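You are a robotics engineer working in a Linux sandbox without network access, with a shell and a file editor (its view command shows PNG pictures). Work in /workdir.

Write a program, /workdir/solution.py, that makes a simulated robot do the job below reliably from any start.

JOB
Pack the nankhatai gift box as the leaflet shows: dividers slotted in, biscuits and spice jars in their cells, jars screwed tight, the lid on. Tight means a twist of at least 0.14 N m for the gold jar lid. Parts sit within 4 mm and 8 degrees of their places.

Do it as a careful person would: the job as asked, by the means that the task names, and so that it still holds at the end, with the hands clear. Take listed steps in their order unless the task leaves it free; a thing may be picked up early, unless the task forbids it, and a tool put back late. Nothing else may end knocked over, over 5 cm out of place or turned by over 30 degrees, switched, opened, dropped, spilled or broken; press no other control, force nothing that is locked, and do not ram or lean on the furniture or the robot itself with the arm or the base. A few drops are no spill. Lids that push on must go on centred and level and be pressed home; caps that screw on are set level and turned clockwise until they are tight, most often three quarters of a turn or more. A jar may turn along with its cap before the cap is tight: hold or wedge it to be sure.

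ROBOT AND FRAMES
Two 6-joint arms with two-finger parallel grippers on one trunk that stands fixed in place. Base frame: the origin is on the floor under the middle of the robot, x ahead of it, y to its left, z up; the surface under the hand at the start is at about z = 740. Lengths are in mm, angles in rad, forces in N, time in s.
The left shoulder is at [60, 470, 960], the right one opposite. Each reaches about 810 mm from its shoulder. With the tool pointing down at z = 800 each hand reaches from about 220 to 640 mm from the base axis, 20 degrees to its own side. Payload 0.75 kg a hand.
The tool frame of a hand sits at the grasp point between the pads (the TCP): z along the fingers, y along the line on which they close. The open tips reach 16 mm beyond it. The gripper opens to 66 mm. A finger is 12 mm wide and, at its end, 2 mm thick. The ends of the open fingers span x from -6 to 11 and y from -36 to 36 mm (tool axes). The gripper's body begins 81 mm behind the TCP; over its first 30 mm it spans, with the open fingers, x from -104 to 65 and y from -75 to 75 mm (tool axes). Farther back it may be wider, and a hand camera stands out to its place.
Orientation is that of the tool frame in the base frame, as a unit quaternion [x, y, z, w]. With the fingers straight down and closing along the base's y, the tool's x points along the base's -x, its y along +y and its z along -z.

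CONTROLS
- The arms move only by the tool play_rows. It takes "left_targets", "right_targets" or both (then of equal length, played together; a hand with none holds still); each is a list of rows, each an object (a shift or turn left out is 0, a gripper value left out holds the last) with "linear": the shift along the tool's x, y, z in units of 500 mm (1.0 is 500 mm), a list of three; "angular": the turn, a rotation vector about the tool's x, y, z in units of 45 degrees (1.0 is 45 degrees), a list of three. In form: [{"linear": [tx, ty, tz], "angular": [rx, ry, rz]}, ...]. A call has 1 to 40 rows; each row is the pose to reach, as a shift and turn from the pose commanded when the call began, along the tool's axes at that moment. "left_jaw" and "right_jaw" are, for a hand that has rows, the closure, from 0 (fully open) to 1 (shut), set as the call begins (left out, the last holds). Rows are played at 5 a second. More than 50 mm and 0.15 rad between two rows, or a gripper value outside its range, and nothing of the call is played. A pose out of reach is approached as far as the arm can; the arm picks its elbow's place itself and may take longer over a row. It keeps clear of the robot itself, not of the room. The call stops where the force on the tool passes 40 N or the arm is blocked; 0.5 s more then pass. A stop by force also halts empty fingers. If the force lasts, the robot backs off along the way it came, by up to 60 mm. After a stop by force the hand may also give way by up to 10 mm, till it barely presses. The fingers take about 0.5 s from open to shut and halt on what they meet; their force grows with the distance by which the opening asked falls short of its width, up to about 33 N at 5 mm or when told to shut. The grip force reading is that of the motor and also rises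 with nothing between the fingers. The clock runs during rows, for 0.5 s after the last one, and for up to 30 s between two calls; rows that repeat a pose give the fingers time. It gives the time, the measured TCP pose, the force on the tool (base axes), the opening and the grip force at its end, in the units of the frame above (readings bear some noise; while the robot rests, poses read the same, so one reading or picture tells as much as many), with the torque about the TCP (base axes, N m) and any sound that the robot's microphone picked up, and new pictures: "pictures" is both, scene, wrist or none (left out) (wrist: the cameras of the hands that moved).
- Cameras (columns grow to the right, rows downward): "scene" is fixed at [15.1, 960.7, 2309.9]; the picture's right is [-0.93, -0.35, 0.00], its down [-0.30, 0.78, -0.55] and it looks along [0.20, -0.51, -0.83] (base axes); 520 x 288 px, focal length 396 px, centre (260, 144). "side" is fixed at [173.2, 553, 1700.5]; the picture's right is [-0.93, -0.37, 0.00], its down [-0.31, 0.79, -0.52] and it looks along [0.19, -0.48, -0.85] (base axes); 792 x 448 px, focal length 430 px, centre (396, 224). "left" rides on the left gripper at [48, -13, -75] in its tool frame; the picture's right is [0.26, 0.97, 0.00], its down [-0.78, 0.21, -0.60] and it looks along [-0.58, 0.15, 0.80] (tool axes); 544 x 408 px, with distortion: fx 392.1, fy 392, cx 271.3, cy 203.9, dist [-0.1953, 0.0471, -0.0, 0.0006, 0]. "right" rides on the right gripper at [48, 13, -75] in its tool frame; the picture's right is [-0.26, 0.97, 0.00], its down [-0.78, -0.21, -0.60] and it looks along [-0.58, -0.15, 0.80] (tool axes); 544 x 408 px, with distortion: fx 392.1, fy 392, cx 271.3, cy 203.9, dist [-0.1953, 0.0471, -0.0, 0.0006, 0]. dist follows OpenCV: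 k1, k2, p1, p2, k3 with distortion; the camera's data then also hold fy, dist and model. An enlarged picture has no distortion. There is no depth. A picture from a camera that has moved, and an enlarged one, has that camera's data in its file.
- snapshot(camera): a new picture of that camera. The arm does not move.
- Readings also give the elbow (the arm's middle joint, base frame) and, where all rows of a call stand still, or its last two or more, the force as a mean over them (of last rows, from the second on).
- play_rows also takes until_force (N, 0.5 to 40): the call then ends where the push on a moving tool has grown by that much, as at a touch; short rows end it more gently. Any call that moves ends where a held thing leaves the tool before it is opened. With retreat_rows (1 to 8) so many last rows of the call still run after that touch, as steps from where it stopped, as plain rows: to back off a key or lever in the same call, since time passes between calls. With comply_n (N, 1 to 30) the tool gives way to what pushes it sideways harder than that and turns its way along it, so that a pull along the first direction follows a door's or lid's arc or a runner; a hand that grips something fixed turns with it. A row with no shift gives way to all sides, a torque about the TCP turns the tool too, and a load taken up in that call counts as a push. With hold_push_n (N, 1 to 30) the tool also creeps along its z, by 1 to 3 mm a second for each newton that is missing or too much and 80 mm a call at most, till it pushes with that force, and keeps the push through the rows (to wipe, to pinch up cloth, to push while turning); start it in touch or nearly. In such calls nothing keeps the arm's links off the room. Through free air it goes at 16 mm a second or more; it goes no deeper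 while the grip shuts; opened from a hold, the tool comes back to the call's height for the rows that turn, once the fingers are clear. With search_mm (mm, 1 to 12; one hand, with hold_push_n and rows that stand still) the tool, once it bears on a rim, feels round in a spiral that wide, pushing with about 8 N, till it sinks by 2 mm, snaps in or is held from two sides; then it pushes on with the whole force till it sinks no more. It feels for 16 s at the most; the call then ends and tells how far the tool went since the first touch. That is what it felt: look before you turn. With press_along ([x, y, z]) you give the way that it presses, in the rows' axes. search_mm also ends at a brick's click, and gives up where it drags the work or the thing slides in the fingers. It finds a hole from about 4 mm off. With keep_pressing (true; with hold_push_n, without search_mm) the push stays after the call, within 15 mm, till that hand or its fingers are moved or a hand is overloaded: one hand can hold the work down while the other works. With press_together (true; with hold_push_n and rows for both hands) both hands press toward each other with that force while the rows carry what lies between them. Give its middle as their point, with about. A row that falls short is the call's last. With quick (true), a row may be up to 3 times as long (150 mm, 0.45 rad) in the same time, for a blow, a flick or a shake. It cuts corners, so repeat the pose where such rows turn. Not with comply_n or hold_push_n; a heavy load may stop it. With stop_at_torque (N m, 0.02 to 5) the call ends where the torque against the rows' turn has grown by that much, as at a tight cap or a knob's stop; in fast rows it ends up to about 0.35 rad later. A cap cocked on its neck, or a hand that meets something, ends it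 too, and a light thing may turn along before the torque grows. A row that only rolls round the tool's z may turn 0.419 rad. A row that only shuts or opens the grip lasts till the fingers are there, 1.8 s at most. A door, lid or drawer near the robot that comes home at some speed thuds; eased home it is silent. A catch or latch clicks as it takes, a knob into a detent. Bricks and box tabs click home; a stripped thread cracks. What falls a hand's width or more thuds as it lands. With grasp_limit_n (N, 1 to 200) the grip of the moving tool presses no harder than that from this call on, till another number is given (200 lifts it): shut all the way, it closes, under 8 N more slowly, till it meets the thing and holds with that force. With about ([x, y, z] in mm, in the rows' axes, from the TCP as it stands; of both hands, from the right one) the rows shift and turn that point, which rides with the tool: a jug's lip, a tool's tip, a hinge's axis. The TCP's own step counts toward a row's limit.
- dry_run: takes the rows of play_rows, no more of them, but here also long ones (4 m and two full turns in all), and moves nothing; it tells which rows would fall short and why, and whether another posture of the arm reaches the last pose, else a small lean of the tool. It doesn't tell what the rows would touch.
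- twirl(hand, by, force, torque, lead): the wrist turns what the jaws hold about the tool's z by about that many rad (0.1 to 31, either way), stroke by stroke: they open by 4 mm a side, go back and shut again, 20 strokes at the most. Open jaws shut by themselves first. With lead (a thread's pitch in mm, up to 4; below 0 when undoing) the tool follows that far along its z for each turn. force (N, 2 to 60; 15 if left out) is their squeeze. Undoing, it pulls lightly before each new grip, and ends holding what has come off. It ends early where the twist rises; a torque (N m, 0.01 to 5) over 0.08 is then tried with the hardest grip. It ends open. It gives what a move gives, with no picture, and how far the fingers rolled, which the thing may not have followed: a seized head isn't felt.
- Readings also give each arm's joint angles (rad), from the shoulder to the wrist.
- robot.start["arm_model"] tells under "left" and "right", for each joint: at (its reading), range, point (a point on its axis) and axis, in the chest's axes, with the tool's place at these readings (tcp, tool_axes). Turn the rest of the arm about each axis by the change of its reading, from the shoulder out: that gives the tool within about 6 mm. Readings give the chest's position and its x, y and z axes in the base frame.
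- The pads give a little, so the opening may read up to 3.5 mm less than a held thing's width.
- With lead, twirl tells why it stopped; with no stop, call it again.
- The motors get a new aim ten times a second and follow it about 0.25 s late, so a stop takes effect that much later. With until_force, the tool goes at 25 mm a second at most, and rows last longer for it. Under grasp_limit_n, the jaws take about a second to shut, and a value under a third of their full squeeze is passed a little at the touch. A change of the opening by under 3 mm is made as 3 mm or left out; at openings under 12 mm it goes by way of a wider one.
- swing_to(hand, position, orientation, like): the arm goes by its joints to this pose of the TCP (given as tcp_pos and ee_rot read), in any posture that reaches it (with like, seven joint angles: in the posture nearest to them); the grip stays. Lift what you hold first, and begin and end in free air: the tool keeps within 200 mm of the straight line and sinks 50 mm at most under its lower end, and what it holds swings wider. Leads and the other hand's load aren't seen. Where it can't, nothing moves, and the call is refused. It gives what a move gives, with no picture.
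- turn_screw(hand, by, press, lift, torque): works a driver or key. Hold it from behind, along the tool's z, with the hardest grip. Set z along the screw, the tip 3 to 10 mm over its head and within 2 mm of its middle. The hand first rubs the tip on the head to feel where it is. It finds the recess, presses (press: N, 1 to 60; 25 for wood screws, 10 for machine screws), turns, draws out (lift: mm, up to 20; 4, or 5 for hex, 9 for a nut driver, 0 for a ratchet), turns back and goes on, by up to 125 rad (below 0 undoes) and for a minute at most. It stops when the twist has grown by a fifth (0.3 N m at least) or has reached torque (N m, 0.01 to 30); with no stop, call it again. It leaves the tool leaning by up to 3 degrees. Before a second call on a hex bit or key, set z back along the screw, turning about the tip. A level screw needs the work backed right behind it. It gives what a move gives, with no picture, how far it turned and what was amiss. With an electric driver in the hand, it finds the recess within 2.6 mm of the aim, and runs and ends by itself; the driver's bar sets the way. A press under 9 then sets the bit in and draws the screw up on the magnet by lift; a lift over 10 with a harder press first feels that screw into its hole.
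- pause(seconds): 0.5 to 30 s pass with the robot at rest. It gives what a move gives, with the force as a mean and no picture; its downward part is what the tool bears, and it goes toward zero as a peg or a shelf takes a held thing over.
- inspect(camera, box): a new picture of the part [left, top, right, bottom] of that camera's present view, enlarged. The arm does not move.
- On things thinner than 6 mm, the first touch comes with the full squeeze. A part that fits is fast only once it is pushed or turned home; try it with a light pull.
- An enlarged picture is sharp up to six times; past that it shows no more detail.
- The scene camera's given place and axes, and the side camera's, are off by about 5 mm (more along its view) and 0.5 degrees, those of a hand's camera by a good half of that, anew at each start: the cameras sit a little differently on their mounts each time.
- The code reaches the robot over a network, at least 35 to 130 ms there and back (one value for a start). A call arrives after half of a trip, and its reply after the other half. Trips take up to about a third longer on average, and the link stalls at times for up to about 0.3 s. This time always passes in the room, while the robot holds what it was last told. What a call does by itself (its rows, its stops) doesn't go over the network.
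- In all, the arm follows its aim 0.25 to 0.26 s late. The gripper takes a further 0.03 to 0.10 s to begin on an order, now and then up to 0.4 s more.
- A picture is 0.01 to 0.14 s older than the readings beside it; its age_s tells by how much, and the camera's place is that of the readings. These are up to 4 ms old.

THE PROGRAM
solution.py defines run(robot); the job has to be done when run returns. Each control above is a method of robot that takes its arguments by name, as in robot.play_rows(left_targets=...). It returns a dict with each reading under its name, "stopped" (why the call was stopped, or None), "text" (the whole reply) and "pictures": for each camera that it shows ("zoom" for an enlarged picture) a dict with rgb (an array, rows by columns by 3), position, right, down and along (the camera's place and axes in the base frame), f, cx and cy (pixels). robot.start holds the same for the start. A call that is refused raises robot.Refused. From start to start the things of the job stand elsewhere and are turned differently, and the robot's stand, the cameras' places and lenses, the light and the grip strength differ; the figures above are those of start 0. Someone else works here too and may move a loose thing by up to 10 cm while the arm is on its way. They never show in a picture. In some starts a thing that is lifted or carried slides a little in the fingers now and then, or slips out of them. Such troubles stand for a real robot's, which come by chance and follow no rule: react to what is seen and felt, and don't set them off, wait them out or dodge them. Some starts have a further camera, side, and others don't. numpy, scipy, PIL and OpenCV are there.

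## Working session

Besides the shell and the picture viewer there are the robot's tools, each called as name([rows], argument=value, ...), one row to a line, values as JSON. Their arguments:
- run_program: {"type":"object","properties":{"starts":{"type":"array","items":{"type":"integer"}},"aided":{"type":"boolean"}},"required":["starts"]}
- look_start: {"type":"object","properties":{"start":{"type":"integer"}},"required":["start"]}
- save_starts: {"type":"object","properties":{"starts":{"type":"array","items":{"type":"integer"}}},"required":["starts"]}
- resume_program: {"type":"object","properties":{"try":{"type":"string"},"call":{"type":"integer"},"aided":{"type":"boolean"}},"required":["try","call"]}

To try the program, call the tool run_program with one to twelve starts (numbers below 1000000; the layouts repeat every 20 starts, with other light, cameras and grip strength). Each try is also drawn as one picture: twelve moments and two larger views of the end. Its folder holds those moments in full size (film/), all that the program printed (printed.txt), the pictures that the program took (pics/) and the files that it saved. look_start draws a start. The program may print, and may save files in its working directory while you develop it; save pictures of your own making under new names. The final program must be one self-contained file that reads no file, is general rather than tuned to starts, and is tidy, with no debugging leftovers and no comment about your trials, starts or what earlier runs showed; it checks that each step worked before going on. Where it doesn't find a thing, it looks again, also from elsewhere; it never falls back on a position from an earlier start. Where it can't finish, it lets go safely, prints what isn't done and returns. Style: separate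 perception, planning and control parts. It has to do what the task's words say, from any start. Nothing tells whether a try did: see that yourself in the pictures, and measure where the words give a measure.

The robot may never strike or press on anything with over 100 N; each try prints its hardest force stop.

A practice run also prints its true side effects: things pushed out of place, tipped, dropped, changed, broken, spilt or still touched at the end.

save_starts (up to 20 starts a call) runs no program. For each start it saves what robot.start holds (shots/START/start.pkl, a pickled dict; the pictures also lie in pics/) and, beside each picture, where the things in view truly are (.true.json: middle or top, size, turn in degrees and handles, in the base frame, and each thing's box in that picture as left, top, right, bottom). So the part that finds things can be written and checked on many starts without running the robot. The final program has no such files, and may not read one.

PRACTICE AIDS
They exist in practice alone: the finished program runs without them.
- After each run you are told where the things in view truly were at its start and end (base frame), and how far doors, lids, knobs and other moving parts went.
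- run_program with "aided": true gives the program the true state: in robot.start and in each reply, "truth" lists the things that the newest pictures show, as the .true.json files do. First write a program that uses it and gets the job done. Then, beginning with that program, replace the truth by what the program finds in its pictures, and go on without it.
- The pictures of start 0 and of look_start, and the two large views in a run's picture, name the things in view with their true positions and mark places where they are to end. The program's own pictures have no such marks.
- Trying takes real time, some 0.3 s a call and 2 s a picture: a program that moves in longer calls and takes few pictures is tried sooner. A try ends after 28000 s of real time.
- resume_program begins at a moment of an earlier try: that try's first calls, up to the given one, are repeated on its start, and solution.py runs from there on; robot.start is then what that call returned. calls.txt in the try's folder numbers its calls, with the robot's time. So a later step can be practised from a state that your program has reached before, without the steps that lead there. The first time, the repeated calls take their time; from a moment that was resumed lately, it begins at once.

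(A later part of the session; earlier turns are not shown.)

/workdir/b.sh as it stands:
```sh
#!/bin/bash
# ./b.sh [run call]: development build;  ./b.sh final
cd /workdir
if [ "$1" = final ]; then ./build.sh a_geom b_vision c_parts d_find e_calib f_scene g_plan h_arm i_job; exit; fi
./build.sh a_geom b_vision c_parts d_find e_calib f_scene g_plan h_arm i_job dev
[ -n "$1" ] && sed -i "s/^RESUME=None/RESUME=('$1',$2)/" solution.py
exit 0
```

View /workdir/v/o.png

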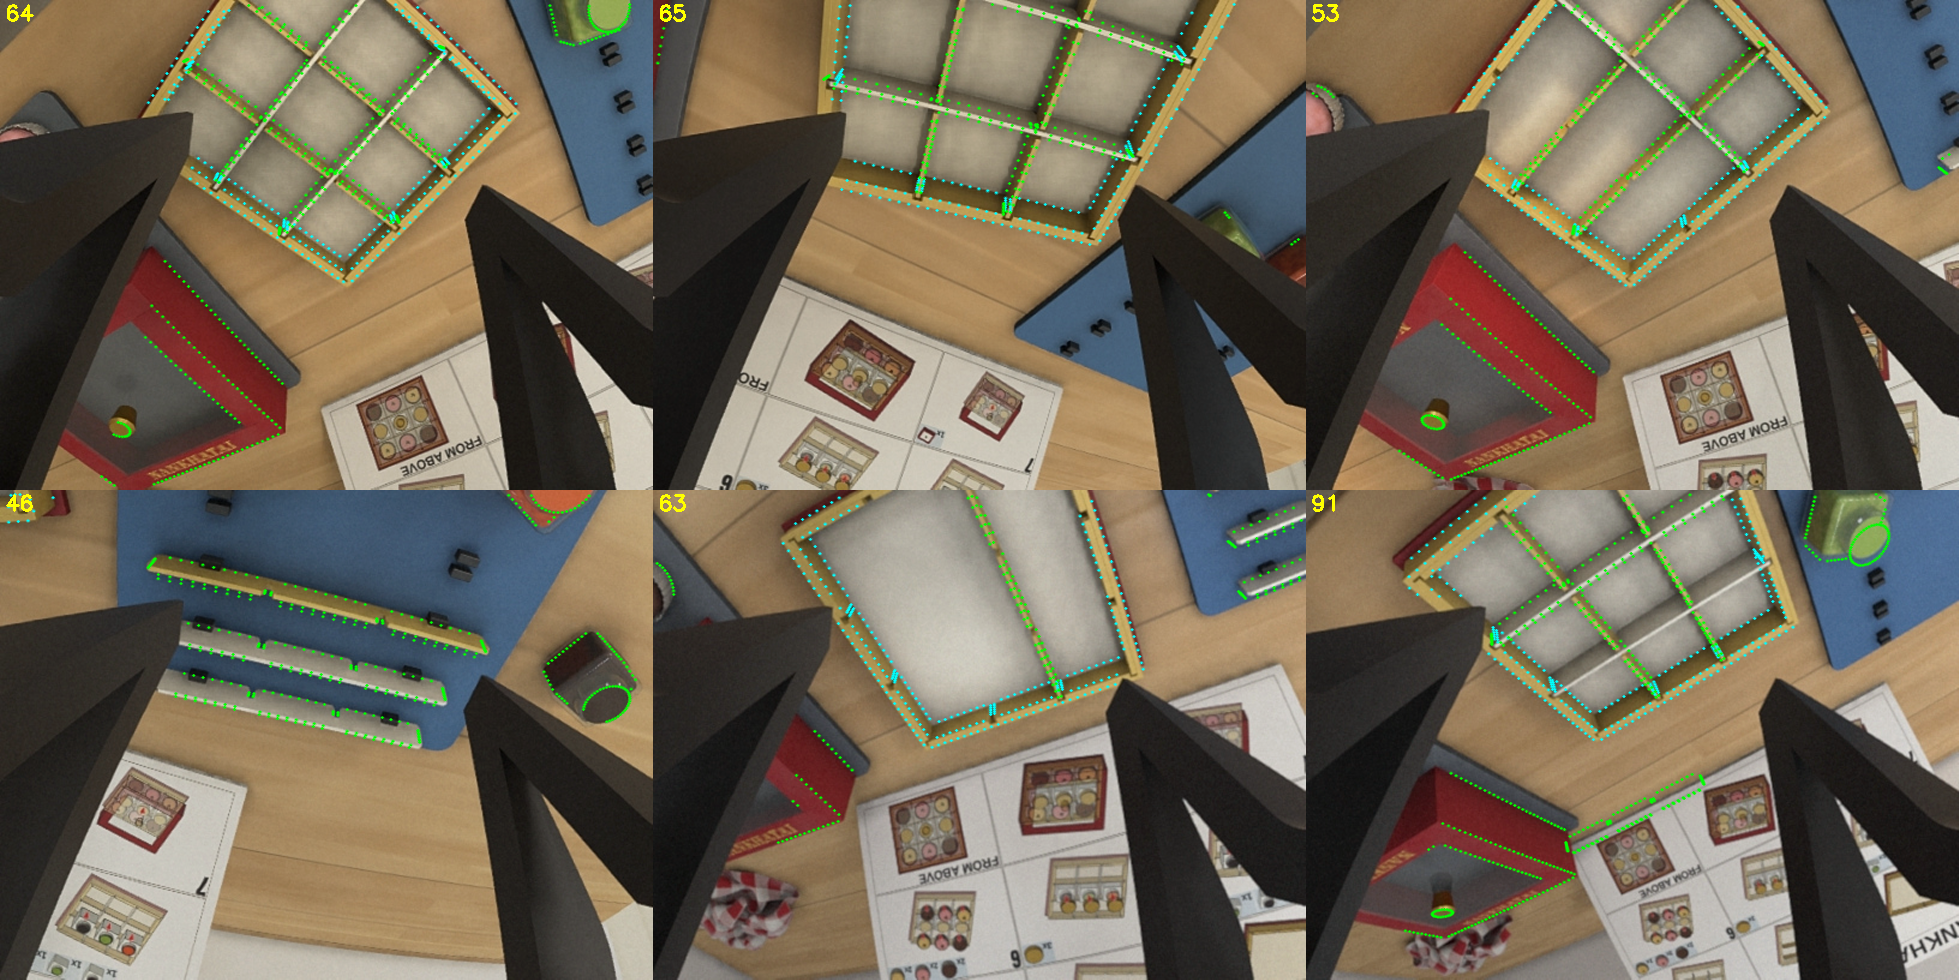

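```bash
cd /workdir/src; wc -l *.py; cat b.sh; cat a_geom.py b_vision.py c_parts.py
```

```text
  169 a_geom.py
  211 b_vision.py
  271 c_parts.py
  168 d_find.py
   89 dev.py
   75 e_calib.py
  194 f_scene.py
  335 g_plan.py
  141 h_arm.py
  397 i_job.py
 2050 total
"""Packs the nankhatai gift box in the order of its leaflet.

The hands calibrate themselves on the box, find the parts with their cameras,
and look at every part before, while and after they carry it.
Lengths are in mm; a pose is a 4 x 4 matrix in the base frame.
"""
import itertools
from dataclasses import dataclass

import cv2
import numpy as np
from scipy import ndimage, sparse
from scipy.optimize import least_squares
from scipy.spatial import ConvexHull
from scipy.spatial.transform import Rotation

# =============================================================================
# Geometry
# =============================================================================

DEG = np.pi / 180
EX, EY, EZ = np.eye(3)


def turn(rotvec):
    return Rotation.from_rotvec(rotvec).as_matrix()


def rotvec(matrix):
    return Rotation.from_matrix(matrix[:3, :3]).as_rotvec()


def about(axis):
    """The function that gives the rotations about this axis for one angle or many."""
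    cross = np.cross(np.eye(3), axis)
    square = cross @ cross

    def rotation(angle):
        angle = np.asarray(angle, float)[..., None, None]
        return np.eye(3) + np.sin(angle) * cross + (1 - np.cos(angle)) * square
    return rotation


rot_x, rot_y, rot_z = map(about, np.eye(3))


def pose(position=(0, 0, 0), rotation=np.eye(3)):
    out = np.zeros(np.broadcast_shapes(np.shape(position)[:-1], rotation.shape[:-2]) + (4, 4))
    out[..., :3, :3], out[..., :3, 3], out[..., 3, 3] = rotation, position, 1
    return out


def flat_pose(x, y, z, yaw=0.0):
    return pose(np.stack(np.broadcast_arrays(x, y, z), -1), rot_z(yaw))


def inverse(a):
    return pose(-a[:3, :3].T @ a[:3, 3], a[:3, :3].T)


def apply(a, points):
    return np.asarray(points, float) @ a[:3, :3].T + a[:3, 3]


def apply_each(poses, points):
    return points @ np.swapaxes(poses[..., :3, :3], -1, -2) + poses[..., None, :3, 3]


def shifted(a, shift):
    return pose(a[..., :3, 3] + shift, a[..., :3, :3])


def nudged(a, step):
    """The pose shifted by step[:3] and turned about its own origin by step[3:] (base axes)."""
    return pose(a[:3, 3] + step[:3], turn(step[3:]) @ a[:3, :3])


def difference(a, b):
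    """The step that nudges b to a."""
    return np.r_[a[:3, 3] - b[:3, 3], rotvec(a[:3, :3] @ b[:3, :3].T)]


def is_slight(step, shift, angle):
    return norm(step[:3]) < shift and norm(step[3:]) < angle


def yaw_of(a):
    return np.arctan2(a[..., 1, 0] - a[..., 0, 1], a[..., 0, 0] + a[..., 1, 1])


def tilt_of(a):
    return np.arccos(np.minimum(1.0, abs(a[..., 2, 2])))


def facing_like(a, b):
    """The pose, or the same turned half round, whichever has its x axis nearer to that of b."""
    return a if a[:3, 0] @ b[:3, 0] >= 0 else a @ flat_pose(0, 0, 0, np.pi)


def wrapped(angle, period=2 * np.pi):
    return (angle + period / 2) % period - period / 2


def norm(v):
    return np.linalg.norm(v, axis=-1)


def unit(v):
    return v / np.maximum(norm(v), 1e-9)[..., None]


def grid(*axes):
    """Every combination of these values, one in each row."""
    return np.stack(np.meshgrid(*axes, indexing="ij"), -1).reshape(-1, len(axes)).astype(float)


def aligning(a, b):
    """The least rotation that takes the direction a to the direction b."""
    axis = np.cross(a, b)
    return turn(unit(axis) * np.arctan2(norm(axis), a @ b))


def orthonormal(matrix):
    u, _, v = np.linalg.svd(matrix)
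    return u @ v


TOOL_DOWN = rot_y(np.pi)


class Kinematics:
    """Closed-form kinematics of one arm, with the lengths of robot.start["arm_model"]."""

    def __init__(self, start, side):
        model = start["arm_model"][side]
        self.joints = [i for i, axis in enumerate(model["axis"]) if np.any(axis)]
        points = np.array(model["point"])[self.joints] + start["chest position"]
        self.limits = np.array(model["range"])[self.joints]
        self.sense = np.sign(model["axis"][0][2])
        self.shoulder = points[1]
        upper = points[2] - points[1]
        self.upper = norm(upper)
        self.crank = np.arctan2(norm(upper[:2]) * np.sign(upper[:2] @ (points[4] - points[1])[:2]),
                                upper[2]) - model["at"][1]
        self.fore = norm(points[4] - points[2])
        self.hand = norm(np.add(model["tcp"], start["chest position"]) - points[4])

    def forward(self, joints):
        q = np.moveaxis(joints, -1, 0)
        swing = rot_z(self.sense * q[0])
        fore = swing @ rot_y(q[1] + q[2])
        tool = fore @ rot_z(self.sense * q[3]) @ rot_y(q[4]) @ rot_z(self.sense * q[5])
        upper = swing @ rot_y(q[1] + self.crank)
        return pose(self.shoulder + self.upper * upper[..., 2] + self.fore * fore[..., 2]
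                    + self.hand * tool[..., 2], tool)

    def inverse(self, tool, least_bend=0.0):
        """Joint angles with the elbow up and the wrist bent down; past its reach the arm falls short."""
        wrist = tool[..., :3, 3] - self.hand * tool[..., :3, 2] - self.shoulder
        heading = np.arctan2(wrist[..., 1], wrist[..., 0])
        bend = np.arccos(np.clip((norm(wrist) ** 2 - self.upper ** 2 - self.fore ** 2)
                                 / (2 * self.upper * self.fore), -1, np.cos(least_bend)))
        upper = (np.arctan2(norm(wrist[..., :2]), wrist[..., 2])
                 - np.arctan2(self.fore * np.sin(bend), self.upper + self.fore * np.cos(bend)))
        m = rot_y(-upper - bend) @ rot_z(-heading) @ tool[..., :3, :3]
        return np.stack([self.sense * heading, upper - self.crank, bend + self.crank,
                         self.sense * np.arctan2(m[..., 1, 2], m[..., 0, 2]),
                         np.arccos(np.clip(m[..., 2, 2], -1, 1)),
                         self.sense * np.arctan2(m[..., 2, 1], -m[..., 2, 0])], -1)


# =============================================================================
# Perception: pictures and the fitting of outlines to them
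# =============================================================================

def tones(rgb):
    """Redness, yellowness and brightness as logarithms: their steps don't depend on the light."""
    log = np.log(np.asarray(rgb, np.float32) + 4)
    return np.stack([log[..., 0] - log[..., 1], log[..., 1] - log[..., 2], log.mean(-1)], -1)


def sample(image, pixels):
    grid = pixels.reshape(len(pixels), -1, 2).astype(np.float32)
    out = cv2.remap(image, grid, None, cv2.INTER_LINEAR, borderMode=cv2.BORDER_REPLICATE)
    return out.reshape(pixels.shape[:-1] + image.shape[2:])


class Picture:
    """A picture with the true pose of its camera and a mask of what the fingers hide."""

    def __init__(self, shot, camera, cast=np.zeros(3, np.float32)):
        self.camera = camera
        self.rgb = shot["rgb"].astype(np.float32)
        self.tones = tones(cv2.GaussianBlur(self.rgb, (0, 0), 0.7)) - cast
        self.size = np.array(self.rgb.shape[1::-1])
        self.focal = np.array([shot["f"], shot.get("fy", shot["f"])])
        self.centre = np.array([shot["cx"], shot["cy"]]) - 0.5
        self.dist = np.array(shot.get("dist", np.zeros(5)))
        self.hidden = np.zeros(self.rgb.shape[:2], np.uint8)

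    def project(self, points):
        local = (np.asarray(points, float) - self.camera[:3, 3]) @ self.camera[:3, :3]
        flat = local[..., :2] / np.maximum(local[..., 2:], 1.0)
        x, y = flat[..., 0], flat[..., 1]
        k1, k2, p1, p2, k3 = self.dist
        r2 = np.minimum(x * x + y * y, 1.5)
        gain = 1 + r2 * (k1 + r2 * (k2 + r2 * k3))
        bent = np.stack([x * gain + 2 * p1 * x * y + p2 * (r2 + 2 * x * x),
                         y * gain + 2 * p2 * x * y + p1 * (r2 + 2 * y * y)], -1)
        return bent * self.focal + self.centre

    def shows(self, pixels, margin=3):
        inside = np.all((pixels > margin) & (pixels < self.size - 1 - margin), -1)
        index = np.clip(pixels, 0, self.size - 1).astype(int)
        return inside & (self.hidden[index[..., 1], index[..., 0]] == 0)

    def hide(self, points, margin=3):
        """Masks the convex body with these corners."""
        hull = cv2.convexHull(np.clip(self.project(points), -4000, 4000).astype(np.int32))
        cv2.fillConvexPoly(self.hidden, hull, 1)
        cv2.polylines(self.hidden, [hull], True, 1, 2 * margin)


ANY = np.zeros(3)
RADIAL = np.array([rot_z(angle)[:, 0] for angle in np.arange(48) * np.pi / 24])


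class Outline:
    """Points on a part's visible edges, in its own frame.

    Each has the edge's direction, the way across it and the step in tones that is
    expected that way (zero where any step will do).
    """

    def __init__(self, spacing=6.0):
        self.rows, self.spacing = [], np.clip(spacing, 2.0, 6.0)

    def add(self, points, along, across, step):
        self.rows.append(np.stack(np.broadcast_arrays(points, along, across, step), 1).astype(float))

    def line(self, a, b, across, step, spacing=None, along=None):
        count = max(2, int(round(norm(b - a) / (spacing or self.spacing))))
        points = a + np.outer((np.arange(count) + 0.5) / count, b - a)
        self.add(points, unit(b - a if along is None else along), across, step)

    def ring(self, radius, height, step, keep=slice(None)):
        """A level circle; keep picks some of its points."""
        self.add(radius * RADIAL[keep] + height * EZ, np.cross(EZ, RADIAL[keep]), RADIAL[keep], step)

    def contour(self, eye, core, first, second, rounding):
        """What stands out against the background of a rounded edge between two square faces."""
        core, first, second = np.broadcast_arrays(core, first, second)
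        along = np.cross(first, second)
        normal = unit(np.cross(along, core - eye))
        a, b = (normal * first).sum(1), (normal * second).sum(1)
        keep = a * b > 0
        normal = (normal * np.sign(a)[:, None])[keep]
        self.add(core[keep] + rounding * normal, along[keep], normal, ANY)

    def include(self, outline, at, eye):
        """Adds the outline of another part that has this pose in this one's frame."""
        self.add(*outline(apply(inverse(at), eye)).arrays(at))

    def arrays(self, part_pose):
        rows = np.concatenate(self.rows)
        rotation = part_pose[:3, :3].T
        return apply(part_pose, rows[:, 0]), rows[:, 1] @ rotation, rows[:, 2] @ rotation, rows[:, 3]


@dataclass
class Block:
    """A cuboid, with rounded upright edges, that stands for a thing in checks of sight and clearance."""
    pose: np.ndarray
    half: np.ndarray
    rounding: float = 0.0

    def cuts(self, eye, points):
        """Which lines of sight from the eye to the points pass through the block."""
        local = inverse(self.pose)
        start = apply(local, eye)
        way = apply(local, points) - start
        way = np.where(abs(way) < 1e-6, 1e-6, way)
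        a, b = (-self.half - start) / way, (self.half - start) / way
        enter, leave = np.minimum(a, b).max(1), np.maximum(a, b).min(1)
        return (enter < leave) & (leave > 0) & (enter < 1 - 1.0 / norm(way))

    def aside(self, points):
        """How far the points lie beside the block, whatever their height; below 0 within it."""
        flat = abs((points - self.pose[:3, 3]) @ self.pose[:3, :2]) - self.half[:2] + self.rounding
        return norm(np.maximum(flat, 0)) + np.minimum(flat.max(-1), 0) - self.rounding

    def distance(self, points):
        side, above = self.aside(points), abs((points - self.pose[:3, 3]) @ self.pose[:3, 2]) - self.half[2]
        return np.hypot(np.maximum(side, 0), np.maximum(above, 0)) + np.minimum(np.maximum(side, above), 0)

    def faces(self, spacing):
        """Points all over its top and its bottom."""
        xs, ys = (np.linspace(-half, half, int(2 * half / spacing) + 2) for half in self.half[:2])
        return apply(self.pose, grid(xs, ys, (-self.half[2], self.half[2])))


def find_edges(picture, pixels, normals, steps, reach):
    """Distance along each normal to the best edge within reach pixels, and whether there is one."""
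    offsets = np.arange(-reach - 3, reach + 3.01, 0.5)
    sideways = np.stack([normals[:, 1], -normals[:, 0]], 1)
    grid = (pixels[:, None, None] + offsets[None, :, None, None] * normals[:, None, None]
            + np.array([-1, 0, 1])[None, None, :, None] * sideways[:, None, None])
    profile = sample(picture.tones, grid).mean(2)
    change = profile[:, 6:] - profile[:, :-6]
    size = (steps ** 2).sum(1)[:, None]
    strength = np.where(size > 0, (change * steps[:, None]).sum(2) / np.maximum(size, 1e-6),
                        norm(change * [3.5, 3.5, 2.5]))[:, 3:-3]
    near = offsets[6:-6]
    peak = strength >= ndimage.maximum_filter1d(strength, 5, axis=1)
    best = (np.minimum(strength, 1.2) * peak * (1 - 0.4 * (near / (reach + 1)) ** 2)).argmax(1)
    rows = np.arange(len(pixels))
    colours = sample(picture.rgb, grid).mean(2)[rows[:, None], best[:, None] + np.arange(1, 12)]
    span = colours[:, -1] - colours[:, 0]
    mix = ((colours - colours[:, :1]) * span[:, None]).sum(2) / ((span ** 2).sum(1)[:, None] + 1e-6)
    distance = near[best] + 2.75 - 0.5 * np.clip(mix, 0, 1).sum(1)
    found = (strength[rows, best] > 0.3) & picture.shows(pixels + distance[:, None] * normals, 2)
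    return distance, found


@dataclass
class Fit:
    """A part's fitted pose, the information behind it and how much of its outline matched."""
    pose: np.ndarray
    information: np.ndarray
    matched: int
    seen: int

    @property
    def share(self):
        return self.matched / max(self.seen, 1)

    @property
    def merit(self):
        return self.matched * self.share

    def good(self, share, count):
        return self.share >= share and self.matched >= count


def edge_equations(picture, outline, part_pose, reach, blocks):
    """Linear equations, in pixels, for the nudge that lays the outline on the picture's edges."""
    eye = picture.camera[:3, 3]
    points, along, across, steps = outline(apply(inverse(part_pose), eye)).arrays(part_pose)
    pixels = picture.project(points)
    seen = picture.shows(pixels)
    for block in blocks:
        seen &= ~block.cuts(eye, points)
    if not seen.any():
        return np.zeros((0, 6)), np.zeros(0), 0
    points, along, across, steps, pixels = (a[seen] for a in (points, along, across, steps, pixels))
    slope = (picture.project(points[:, None] + 0.1 * np.eye(3)) - pixels[:, None]) * 10
    tangent = unit(np.einsum("ni,nij->nj", along, slope))
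    normals = np.stack([-tangent[:, 1], tangent[:, 0]], 1)
    normals *= np.where(np.einsum("ni,nij,nj->n", across, slope, normals) < 0, -1, 1)[:, None]
    distance, found = find_edges(picture, pixels, normals, steps, reach)
    gain = np.einsum("nij,nj->ni", slope, normals)
    return np.hstack([gain, np.cross(points - part_pose[:3, 3], gain)])[found], distance[found], len(points)


def fit_outline(pictures, outline, guess, spread, reaches=(10, 6, 3, 2), blocks=(), start=None, axes=np.eye(3)):
    """Fits a part's pose to pictures. spread (mm, rad, along these axes) says how far it may be from the guess."""
    frame = np.kron(np.eye(2), axes)
    prior = frame / np.square(spread) @ frame.T
    current = guess if start is None else start
    for reach in reaches:
        parts = [edge_equations(p, outline, current, reach, blocks) for p in pictures]
        gain, distance = np.vstack([p[0] for p in parts]), np.concatenate([p[1] for p in parts])
        off, step = difference(current, guess), np.zeros(6)
        for scale in np.geomspace(reach, max(0.5, reach / 6), 6):
            weight = 1 / (1 + ((distance - gain @ step) / scale) ** 2) / max(1.0, scale ** 2)
            information = (gain.T * weight) @ gain
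            step = np.linalg.solve(information + prior, (gain.T * weight) @ distance - prior @ off)
        current = nudged(current, step)
    matched = int((abs(distance - gain @ step) < 1.2).sum())
    return Fit(current, information, matched, sum(p[2] for p in parts))


# =============================================================================
# Perception: the shapes of the parts (each part's origin is the middle of its foot)
# =============================================================================

TABLE = 740.0
BOX_FOOT = np.array([106.0, 98.5])      # half sizes; x is the box's long way
BOX_OUTER = np.array([100.5, 93.0])
BOX_INNER = np.array([92.5, 85.0])
BOX_FLOOR, BOX_RIM = 6.3, 27.0
GROOVE_AT = np.array([31.25, 28.75])
GROOVE_HALF = 1.65

GOLD, WOOD, WHITE, RED = np.array([[0.13, 0.69, 0], [0.24, 0.37, 0], [0, 0.09, 0], [1.3, -0.1, 0]])
DARKER = np.array([0, 0, -0.35])


def walls():
    """For each side of a rectangle: its axis, its outward normal and its direction."""
    return [(axis, sign * np.eye(3)[axis], np.eye(3)[1 - axis]) for axis in (0, 1) for sign in (1, -1)]


def box_outline(eye):
    out = Outline(norm(eye) / 45)
    for axis, normal, along in walls():
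        inner, outer, foot, groove = BOX_INNER[axis], BOX_OUTER[axis], BOX_FOOT[axis], GROOVE_AT[1 - axis]
        side = eye @ normal

        def edge(offset, height, a, b, across, step):
            base = offset * normal + height * EZ
            out.line(base + a * along, base + b * along, across, step)

        end = BOX_INNER[1 - axis] - 3
        for a, b in ((-end, -groove - 5), (5 - groove, groove - 5), (groove + 5, end)):
            edge(inner, BOX_FLOOR if side < inner else BOX_RIM, a, b, -normal, WHITE - GOLD)
            if side < inner - 25:
                edge(inner, BOX_RIM, a, b, -normal - EZ, DARKER)
        end = BOX_OUTER[1 - axis] - 2
        covered = (outer - side) * (BOX_RIM - BOX_FLOOR) / max(eye[2] - BOX_RIM, 1.0)
        if side > outer:
            edge(outer, BOX_FLOOR, -end, end, normal, RED - GOLD)
        elif covered < foot - outer - 2:
            edge(outer, BOX_RIM, -end, end, normal, RED - GOLD)
        elif covered > foot - outer + 1:
            edge(outer, BOX_RIM, -end, end, normal, WOOD - GOLD)
        if side > outer + 25:
            edge(outer, BOX_RIM, -end, end, normal - EZ, DARKER)
        if side < inner - 25:
            for at, lip in itertools.product((-groove, groove), (-1, 1)):
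                base = inner * normal + (at + lip * GROOVE_HALF) * along
                out.line(base + (BOX_FLOOR + 2) * EZ, base + (BOX_RIM - 4) * EZ, -lip * along, DARKER, 2.5)
    return out


DIVIDER_HALF, DIVIDER_TOP = 1.25, 21.0


def divider_outline(eye, length, notch_at, notches_up):
    """The long edges and, where the face is seen, the ends and the notches' lips (sought lengthwise)."""
    out = Outline(norm(eye) / 45)
    side, end = np.copysign(1, eye[1]) * EY, length / 2
    near, far, top = side * DIVIDER_HALF, -side * DIVIDER_HALF, DIVIDER_TOP * EZ
    for a, b in ((4 - end, -notch_at - 5), (5 - notch_at, notch_at - 5), (notch_at + 5, end - 4)):
        out.line(a * EX + far + top, b * EX + far + top, EZ - side, ANY)
        out.line(a * EX + near + top, b * EX + near + top, side - EZ, DARKER)
        out.line(a * EX + near, b * EX + near, side - EZ, ANY)
    for sign in (-1, 1) if abs(eye[1]) > 0.22 * eye[2] else ():
        base = sign * end * EX + (far if sign * eye[0] > end else near)
        out.line(base + 4 * EZ, base + 17 * EZ, sign * EX, ANY, 1.5, np.cross(EX, eye))
        for lip in (-1, 1):
            base = (sign * notch_at + lip * GROOVE_HALF) * EX + near + (12 if notches_up else 4) * EZ
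            out.line(base, base + 5 * EZ, -lip * EX, ANY, 1.5, np.cross(EX, eye))
    return out


JAR_HALF, JAR_SHOULDER, JAR_TOP, JAR_DISC = 23.0, 30.0, 44.0, 14.5
FILL_HALF, FILL_FOOT, FILL_TOP, FILL_ROUNDING = 20.5, 3.0, 28.0, 2.5


def filling_outline(eye, neck_radius, neck_heights):
    """The spice that fills a jar's body, where the neck doesn't hide it."""
    out = Outline()
    half, low, high = FILL_HALF - FILL_ROUNDING, FILL_FOOT + FILL_ROUNDING, FILL_TOP - FILL_ROUNDING
    for normal in RADIAL[::12]:
        along = np.cross(EZ, normal)
        edge = half * normal + np.outer(np.arange(-15, 16, 3), along)
        top = edge + high * EZ
        passing = [norm((top + FILL_ROUNDING * normal + (eye - top) * (z - high) / (eye[2] - high))[:, :2])
                   for z in neck_heights]
        out.contour(eye, top[np.min(passing, 0) > neck_radius + 1], normal, EZ, FILL_ROUNDING)
        out.contour(eye, edge + low * EZ, normal, -EZ, FILL_ROUNDING)
        if norm(eye[:2]) > 0.4 * eye[2]:
            corner = half * (normal + along) + np.outer(np.linspace(low + 1, high - 1, 5), EZ)
            out.contour(eye, corner, normal, along, FILL_ROUNDING)
    return out


def jar_outline(eye):
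    out = filling_outline(eye, JAR_DISC, [JAR_TOP - 2])
    out.ring(JAR_DISC, JAR_TOP, ANY)
    return out


CAP_RADIUS, CAP_FACE, CAP_TOP = 21.0, 20.1, 12.0
CAP_SET_ON, CAP_TIGHT = 37.7, 35.5      # the height of the cap's foot on its jar


def cap_outline(eye):
    out = Outline()
    near = RADIAL @ eye > CAP_RADIUS + 0.2 * eye[2]
    out.ring(CAP_FACE, CAP_TOP, ANY, ~near)
    out.ring(CAP_FACE, CAP_TOP, DARKER, near)
    out.ring(CAP_RADIUS, 0.3, ANY, near)
    return out


def capped_jar_outline(eye, height):
    out = filling_outline(eye, CAP_RADIUS, [height, height + CAP_TOP])
    out.include(cap_outline, pose(height * EZ), eye)
    return out


CASE_RADIUS, CASE_INSIDE, CASE_FOOT, CASE_RIM, BISCUIT_TOP = 24.5, 23.4, 21.2, 20.7, 33.0
DOME, DOME_MIDDLE = np.array([21.8, 21.8, 14.0]), 20.0 * EZ


def biscuit_outline(eye):
    """The biscuit's dome, the rim of its paper case beyond a dark gap, and the case's foot."""
    out = Outline()
    sight = (eye - DOME_MIDDLE) / DOME
    axis, near = unit(sight), 1 / norm(sight)
    first = unit(np.cross(axis, EX + 0.1 * EY))
    radial = RADIAL[:, :2] @ [first, np.cross(axis, first)]
    points = (near * axis + np.sqrt(1 - near ** 2) * radial) * DOME + DOME_MIDDLE
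    at_rim = norm((points + (eye - points) * ((CASE_RIM - points[:, 2:]) / (eye[2] - points[:, 2:])))[:, :2])
    for keep, step in ((at_rim < CASE_INSIDE - 0.5, DARKER),
                       ((at_rim > CASE_INSIDE + 1.5) & (points[:, 2] > CASE_RIM), ANY)):
        out.add(points[keep], unit(np.cross(axis, radial) * DOME)[keep], unit(radial / DOME)[keep], step)
    rim = (CASE_INSIDE * RADIAL + CASE_RIM * EZ - DOME_MIDDLE) / DOME
    way = unit(sight - rim)
    nearest = np.maximum(-(rim * way).sum(1), 0)[:, None]
    out.ring(CASE_INSIDE, CASE_RIM, -DARKER, norm(rim + nearest * way) > 1.04)
    out.ring(CASE_FOOT, 0, ANY, RADIAL @ eye > CASE_FOOT + 0.35 * eye[2])
    return out


LID_HALF, LID_WINDOW, LID_TOP = np.array([105.5, 98.0]), np.array([79.5, 72.0]), 55.0
KNOB_RADIUS, KNOB_TOP = 12.0, 76.0
REDDER = np.array([0.9, -0.1, 0])


def lid_outline(eye):
    out = Outline(norm(eye) / 60)
    for axis, normal, along in walls():
        def edge(offset, height, end, across, step):
            base = offset * normal + height * EZ
            out.line(base - end * along, base + end * along, across, step)

        outer, end = LID_HALF[axis], LID_HALF[1 - axis] - 4
        if eye @ normal > outer:
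            edge(outer, 0, end, normal - EZ, -REDDER)
        else:
            edge(outer, LID_TOP, end, normal, -REDDER)
        if eye @ normal > outer + 25:
            edge(outer, LID_TOP, end, normal - EZ, DARKER)
        if eye @ normal > -LID_WINDOW[axis]:
            edge(LID_WINDOW[axis], LID_TOP, LID_WINDOW[1 - axis] - 4, normal, REDDER)
    out.ring(KNOB_RADIUS - 2, KNOB_TOP, ANY, slice(0, None, 2))
    return out


FINGER = np.array([[16, -3, 9, 2], [-50, -29, 29, 28], [-70, -22, 22, 24]])   # z; back, front, thickness
PAD, PAD_HALF = np.array([2.0, 0, 10]), 6.0     # the middle of the fingers' ends, in the tool frame


def finger_points(gap, sign, levels=FINGER[:, 0], across=2):
    """Points on one finger, a wedge that widens from its tip, in the tool frame."""
    sections = [[np.interp(-z, -FINGER[:, 0], column) for column in FINGER.T] for z in levels]
    return np.vstack([grid(np.linspace(back, front, across), sign * (gap / 2 + np.array([0, thickness])), [z])
                      for z, back, front, thickness in sections])


@dataclass(eq=False)
class Shape:
    outline: callable
    solids: list    # (half sizes, foot, top, rounding) of the blocks that it fills
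    middle: float   # the height at which its colour is seen
    turns: int      # how many ways round it looks the same

    @property
    def top(self):
        return self.solids[-1][2]

    @property
    def alike(self):
        """The turns that leave it looking the same."""
        return flat_pose(0, 0, 0, np.arange(self.turns) * 2 * np.pi / self.turns)

    def blocks(self, at):
        return [Block(at @ pose((0, 0, (foot + top) / 2)), np.r_[half, (top - foot) / 2], rounding)
                for half, foot, top, rounding in self.solids]

    def screens(self, at):
        """What of it may hide an edge from a camera; a divider is too thin and the lid has a window."""
        return [] if self.turns == 2 else self.blocks(at)


def disc(radius, foot, top):
    return (radius, radius), foot, top, radius


def divider_shape(length, notch_at, notches_up):
    return Shape(lambda eye: divider_outline(eye, length, notch_at, notches_up),
                 [((length / 2, DIVIDER_HALF), 0, DIVIDER_TOP, 0)], 14, 2)


def capped_jar_shape(height):
    return Shape(lambda eye: capped_jar_outline(eye, height),
                 [JAR.solids[0], disc(CAP_RADIUS, height, height + CAP_TOP)], 35, 4)


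LONG, SHORT = divider_shape(192, GROOVE_AT[0], True), divider_shape(177, GROOVE_AT[1], False)
DIVIDERS = LONG, SHORT
JAR = Shape(jar_outline, [((JAR_HALF, JAR_HALF), 0, JAR_SHOULDER, 3), disc(18, JAR_SHOULDER, JAR_TOP)], 35, 4)
CLOSED_JAR, TIGHT_JAR = capped_jar_shape(CAP_SET_ON), capped_jar_shape(CAP_TIGHT)
CAP = Shape(cap_outline, [disc(CAP_RADIUS, 0, CAP_TOP)], CAP_TOP, 24)
BISCUIT = Shape(biscuit_outline, [disc(CASE_RADIUS, 0, 24), disc(17, 24, BISCUIT_TOP)], 24, 24)
LID = Shape(lid_outline, [(LID_HALF, 0, LID_TOP, 0), disc(KNOB_RADIUS, LID_TOP, KNOB_TOP)], LID_TOP, 2)


def box_blocks(box):
    thickness = BOX_OUTER - BOX_INNER
    blocks = [Block(box @ pose(BOX_FLOOR / 2 * EZ), np.r_[BOX_FOOT, BOX_FLOOR / 2])]
    for axis, normal, along in walls():
        half = abs(normal) * thickness[axis] / 2 + along * BOX_OUTER[1 - axis] + BOX_RIM / 2 * EZ
        blocks.append(Block(box @ pose(normal * (BOX_OUTER[axis] - thickness[axis] / 2) + BOX_RIM / 2 * EZ), half))
    return blocks


@dataclass(eq=False)
class Colour:
    tones: list     # one or more looks
    spread: tuple

    def likeness(self, values):
        return np.exp(-0.5 * np.min([(((values - look) / self.spread) ** 2).sum(-1) for look in self.tones], 0))


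@dataclass(eq=False)
class Kind:
    name: str
    shape: Shape
    colour: Colour


LONG_DIVIDER = Kind("long divider", LONG, Colour([(0.13, 0.65, -0.7)], (0.15, 0.3, 0.8)))
SHORT_DIVIDER = Kind("short divider", SHORT, Colour([(0, 0.05, -0.5)], (0.12, 0.13, 0.8)))
SAFFRON = Kind("saffron jar", JAR, Colour([(0.6, 0.42, -0.62)], (0.16, 0.16, 0.5)))
PISTACHIO = Kind("pistachio jar", JAR, Colour([(-0.18, 0.56, -0.58)], (0.1, 0.2, 0.5)))
CLOVE = Kind("clove jar", JAR, Colour([(0.05, 0.04, -1.02)], (0.06, 0.09, 0.4)))
JAR_CAP = Kind("jar lid", CAP, Colour([(0.14, 0.74, -0.38), (0.06, 0.58, -0.1), (0, 0.38, 0.08)], (0.06, 0.12, 0.3)))
COCOA = Kind("cocoa biscuit", BISCUIT, Colour([(0.27, 0.21, -1.22)], (0.07, 0.1, 0.35)))
ROSE = Kind("rose biscuit", BISCUIT, Colour([(0.31, 0.02, -0.42)], (0.07, 0.08, 0.35)))
CARDAMOM = Kind("cardamom biscuit", BISCUIT, Colour([(0.13, 0.47, -0.45)], (0.045, 0.08, 0.3)))
BOX_LID = Kind("box lid", LID, Colour([(1.1, -0.1, -1.2)], (0.5, 0.3, 0.8)))

MAT = 8.0
TABLE_TOP = Colour([(0.15, 0.31, -0.25)], (0.06, 0.07, 0.4))
MATS = Colour([(-0.31, -0.26, -0.65)], (0.13, 0.14, 0.5)), Colour([(-0.06, -0.02, -0.88)], (0.045, 0.06, 0.3))
PAPER = Colour([(0, 0.05, -0.1)], (0.06, 0.08, 0.3))cat: b.sh: No such file or directory
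```

```bash
cd /workdir/src; cat d_find.py e_calib.py
```

```text
# =============================================================================
# Perception: finding things on the table
# =============================================================================

WORK_AREA = np.array([[180.0, -680.0], [820.0, 680.0]])
UPRIGHT = [8, 8, 1.5, 0.003, 0.003, 0.15]
LEANING = [8, 8, 5, 0.2, 0.2, 0.2]


class TopView:
    """An area seen from straight above at one height, put together from pictures."""

    def __init__(self, pictures, height, area=WORK_AREA, step=2.0):
        self.step = step
        xs, ys = (np.arange(low, high, step) for low, high in area.T)
        self.points = np.stack(np.broadcast_arrays(xs[:, None], ys[None], height), -1)
        total, weights = np.zeros(self.points.shape, np.float32), np.zeros(self.points.shape[:2], np.float32)
        for picture in pictures:
            pixels = picture.project(self.points)
            steepness = unit(picture.camera[:3, 3] - self.points)[..., 2]
            weight = (picture.shows(pixels) & (steepness > 0.45)) * steepness ** 5
            total += sample(picture.tones, pixels) * weight[..., None]
            weights += weight
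        self.tones, self.seen = total / np.maximum(weights, 1e-6)[..., None], (weights > 0).astype(np.float32)

    def stencil(self, radius):
        """Offsets (x, y) of the cells of a square stencil."""
        line = np.arange(-(radius // self.step), radius // self.step + 1) * self.step
        return np.stack(np.broadcast_arrays(line[:, None], line[None]), -1)

    def mean(self, values, mask, least=0.4):
        """The mean of the values under the mask, at each place; nan where too little is seen."""
        mask = mask.astype(np.float32) / mask.sum()
        total, seen = (cv2.filter2D(v, -1, mask, borderType=cv2.BORDER_CONSTANT)
                       for v in (values.astype(np.float32) * self.seen, self.seen))
        return np.where(seen > least, total / np.maximum(seen, least), np.nan)

    def peaks(self, scores, yaws, least, apart):
        """Poses at the local maxima of the scores (one map for each yaw), the best first."""
        scores = np.nan_to_num(scores, nan=-9)
        score = scores.max(0)
        top = ndimage.maximum_filter(score, int(2 * apart / self.step) + 1)
        cells = sorted(map(tuple, np.argwhere((score >= top) & (score > least))), key=lambda cell: -score[cell])
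        return [flat_pose(*self.points[cell], yaws[scores[:, cell[0], cell[1]].argmax()]) for cell in cells]

    def patches(self, mask, least):
        """The points of each patch of the mask with at least this area, the largest first."""
        labels, count = ndimage.label(ndimage.binary_opening(mask & (self.seen > 0), iterations=2))
        sizes = np.bincount(labels.ravel())[1:] * self.step ** 2
        return [self.points[labels == index + 1] for index in np.argsort(-sizes) if sizes[index] > least]


def area_around(point, radius):
    return point[:2] + np.array([[-radius], [radius]])


def disc_spots(view, colour):
    """Where a disc of this colour stands out."""
    like, away = colour.likeness(view.tones), norm(view.stencil(40))
    around = np.nan_to_num(view.mean(like, (away > 29) & (away < 39), 0.1))
    return view.peaks([view.mean(like, away < 18) - around], [0.0], 0.25, 30)


def bar_spots(view, colour, length):
    """Where a thin bar of this colour stands out."""
    like, offsets, yaws, scores = colour.likeness(view.tones), view.stencil(110), np.arange(0, 180, 3) * DEG, []
    for yaw in yaws:
        along, across = np.moveaxis(abs(offsets @ rot_z(yaw)[:2, :2]), -1, 0)
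        bar = (along < length / 2) & (across < 3)
        around = (along < length / 2 + 12) & (across < 22) & ((across > 14) | (along > length / 2))
        scores.append(view.mean(like, bar) - view.mean(like, around))
    return view.peaks(scores, yaws, 0.15, 12)


def frame_spots(view, values, outer, inner):
    """Where a rectangular frame stands out in these values."""
    offsets, yaws, scores = view.stencil(norm(outer + 30)), np.arange(0, 180, 6) * DEG, []
    for yaw in yaws:
        local = abs(offsets @ rot_z(yaw)[:2, :2])
        beyond, within = (local - outer).max(-1), (local - inner).max(-1)
        frame, inside, outside = (view.mean(values, mask) for mask in (
            (beyond < 0) & (within > 0), within < -18, (beyond > 15) & (beyond < 30)))
        scores.append(frame - np.maximum(inside, outside))
    return view.peaks(scores, yaws, 0.05, 40)[:3]


def best_fit(pictures, outline, guesses, spread, reaches, blocks=()):
    fits = [fit_outline(pictures, outline, guess, spread, reaches, blocks) for guess in guesses]
    merits = [fit.merit / (1 + ((fit.pose - guess)[2, 3] / 25) ** 2) for fit, guess in zip(fits, guesses)]
    return fits[int(np.argmax(merits))] if fits else None


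def search_box(picture, spread, like):
    """The box, wherever the picture shows it, facing about like this pose; or None."""
    view = TopView([picture], TABLE + BOX_RIM, step=2.5)
    guesses = [spot @ flat_pose(0, 0, -BOX_RIM, quarter) for quarter in (0, np.pi / 2)
               for spot in frame_spots(view, view.tones[..., 1], BOX_OUTER, BOX_INNER)]
    guesses = [facing_like(guess, like) for guess in guesses]
    fit = best_fit([picture], box_outline, guesses, spread, (16, 12, 8, 5, 3, 2))
    return fit if fit and fit.good(0.4, 60) else None


def floor_tones(picture, box):
    """The tones of the empty box's white floor."""
    pixels = picture.project(apply(box, grid(range(-60, 61, 10), range(-55, 56, 10), [BOX_FLOOR])))
    return sample(picture.tones, pixels[None])[0][picture.shows(pixels)]


def spots_of(kind, pictures, area=WORK_AREA):
    """Rough poses of the middles of things that may be of this kind."""
    view = TopView(pictures, TABLE + 0.75 * MAT + kind.shape.middle, area)
    if kind.shape is LID:
        return frame_spots(view, kind.colour.likeness(view.tones), LID_HALF, LID_WINDOW)
    if kind.shape in DIVIDERS:
        return bar_spots(view, kind.colour, 2 * kind.shape.solids[0][0][0])
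    return disc_spots(view, kind.colour)


def clearest(pictures, point, count):
    """The pictures that show the surroundings of this point best."""
    around = point + 22 * RADIAL[::4]
    worth = [picture.shows(picture.project(around)).mean() ** 3 * unit(picture.camera[:3, 3] - point)[2]
             for picture in pictures]
    return [pictures[index] for index in np.argsort(worth)[::-1][:count] if worth[index] > 0.05]


def fit_resting(pictures, shape, spot, blocks=(), reaches=(10, 6, 3, 2)):
    """The pose of a thing whose middle is near this spot; it stands upright or leans on something."""
    foot = pose(-shape.middle * EZ)
    if shape in DIVIDERS:
        guesses = [spot @ pose(across * EY) @ foot for across in (0, -3, 3, -6, 6)]
        return best_fit(pictures, shape.outline, guesses, UPRIGHT, reaches[1:], blocks)
    yaws = {4: (0, 30, 60), 2: (0, 90)}.get(shape.turns, (0,))
    leans = [0 * EX] + ([] if shape is LID else list(0.28 * RADIAL[::8]))
    guesses = [nudged(spot, np.r_[0, 0, 0, lean]) @ flat_pose(0, 0, -shape.middle, yaw * DEG)
               for yaw in yaws for lean in leans]
    fit = best_fit(pictures, shape.outline, guesses, LEANING, reaches, blocks)
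    if tilt_of(fit.pose) < (1.5 if shape is LID else 4.5) * DEG:
        upright = flat_pose(*apply(fit.pose, shape.middle * EZ), yaw_of(fit.pose)) @ foot
        fit = fit_outline(pictures, shape.outline, upright, UPRIGHT, (4, 2), blocks)
    return fit


def block_around(points, height):
    """The smallest block on the table that holds these points."""
    centre, size, angle = cv2.minAreaRect(points[:, :2].astype(np.float32))
    return Block(flat_pose(*centre, TABLE + height / 2, angle * DEG), np.r_[np.add(size, 3), height] / 2)


def find_surroundings(pictures, box):
    """The table's edges (as half planes), and blocks for the mats and the leaflet."""
    view = TopView(pictures, TABLE + 3)
    wood = np.vstack(view.patches(TABLE_TOP.likeness(view.tones) > 0.3, 6000) + [box_blocks(box)[0].faces(300)])
    edges = ConvexHull(wood[:, :2]).equations
    beyond, free = beyond_table(edges, view.points), box_blocks(box)[0].aside(view.points) > 5
    blocks = []
    for colour, height, overhang in ((MATS[0], MAT, 30), (MATS[1], MAT, 0), (PAPER, 300, -10)):
        patches = view.patches(free & (beyond < overhang) & (colour.likeness(view.tones) > 0.3), 1500)
        if patches:
            near = [patch for patch in patches if norm(patch.mean(0) - patches[0].mean(0)) < 250]
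            blocks.append(block_around(np.vstack(near), height))
    return edges, blocks


def beyond_table(edges, points):
    return (points[..., :2] @ edges[:, :2].T + edges[:, 2]).max(-1)


# =============================================================================
# Perception: where a hand truly is
# =============================================================================

class HandModel:
    """Turns a hand's readings into its true pose and that of its camera.

    The errors are: an offset in each joint, a shift and turn of the whole arm, and a
    shift and turn of the camera on its mount. They are fitted to pictures of the box.
    """
    SPREAD = np.r_[np.array([1.2, 0.8, 0.8, 3, 1.2, 2.5]) * DEG, [4] * 3, [0.4 * DEG] * 3, [3] * 3, [0.3 * DEG] * 3]

    def __init__(self, kinematics, reading, shot):
        self.kinematics = kinematics
        self.given_mount = inverse(reading) @ camera_reading(shot)
        self.pivot = pose((420, 0, TABLE))
        self.set_errors(np.zeros(len(self.SPREAD)))

    def set_errors(self, errors):
        self.errors = errors
        values = errors * self.SPREAD
        self.offsets = values[:6]
        self.base = nudged(self.pivot, values[6:12]) @ inverse(self.pivot)
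        self.mount = nudged(self.given_mount, values[12:])

    def tool(self, joints):
        return self.base @ self.kinematics.forward(joints + self.offsets)

    def joints(self, tool):
        return self.kinematics.inverse(inverse(self.base) @ tool, least_bend=0.1) - self.offsets


def camera_reading(shot):
    return pose(shot["position"], orthonormal(np.stack([shot["right"], shot["down"], shot["along"]], 1)))


class Calibration:
    """Fits both hands' errors, and the box's place, to sightings of the box while it stands still."""
    FLOOR = np.diag(np.r_[[0.25] * 3, [0.07 * DEG] * 3] ** 2)
    SURPRISE = 70.0

    def __init__(self, models, box):
        self.models = models
        self.sightings = []
        self.cost = 0.0
        self.use(np.r_[np.zeros(len(models) * len(HandModel.SPREAD)), box[:2, 3], yaw_of(box) * 100])

    def use(self, unknowns):
        self.unknowns = unknowns
        for model, errors in zip(self.models, np.split(unknowns[:-3], len(self.models))):
            model.set_errors(errors)
        self.box = flat_pose(*unknowns[-3:-1], TABLE, unknowns[-1] / 100)

    def residuals(self, unknowns):
        self.use(unknowns)
        misfit = np.array([whitening @ difference(model.tool(joints) @ model.mount @ seen, self.box)
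                           for model, joints, seen, whitening in self.sightings])
        return np.r_[(misfit / (1 + (norm(misfit)[:, None] / 8) ** 2) ** 0.25).ravel(), unknowns[:-3]]

    def add(self, model, joints, picture, fit):
        """Takes in a sighting, unless it disagrees with those before it."""
        covariance = np.linalg.inv(fit.information + np.diag([1e-3] * 3 + [10] * 3)) * 2 + self.FLOOR
        whitening = np.linalg.cholesky(np.linalg.inv(covariance)).T
        self.sightings.append((model, joints, inverse(picture.camera) @ fit.pose, whitening))
        before = self.unknowns
        result = least_squares(self.residuals, before, x_scale="jac", max_nfev=12)
        agrees = 2 * result.cost - self.cost < self.SURPRISE
        if agrees:
            self.cost = 2 * result.cost
        else:
            self.sightings.pop()
        self.use(result.x if agrees else before)
        return agrees
```

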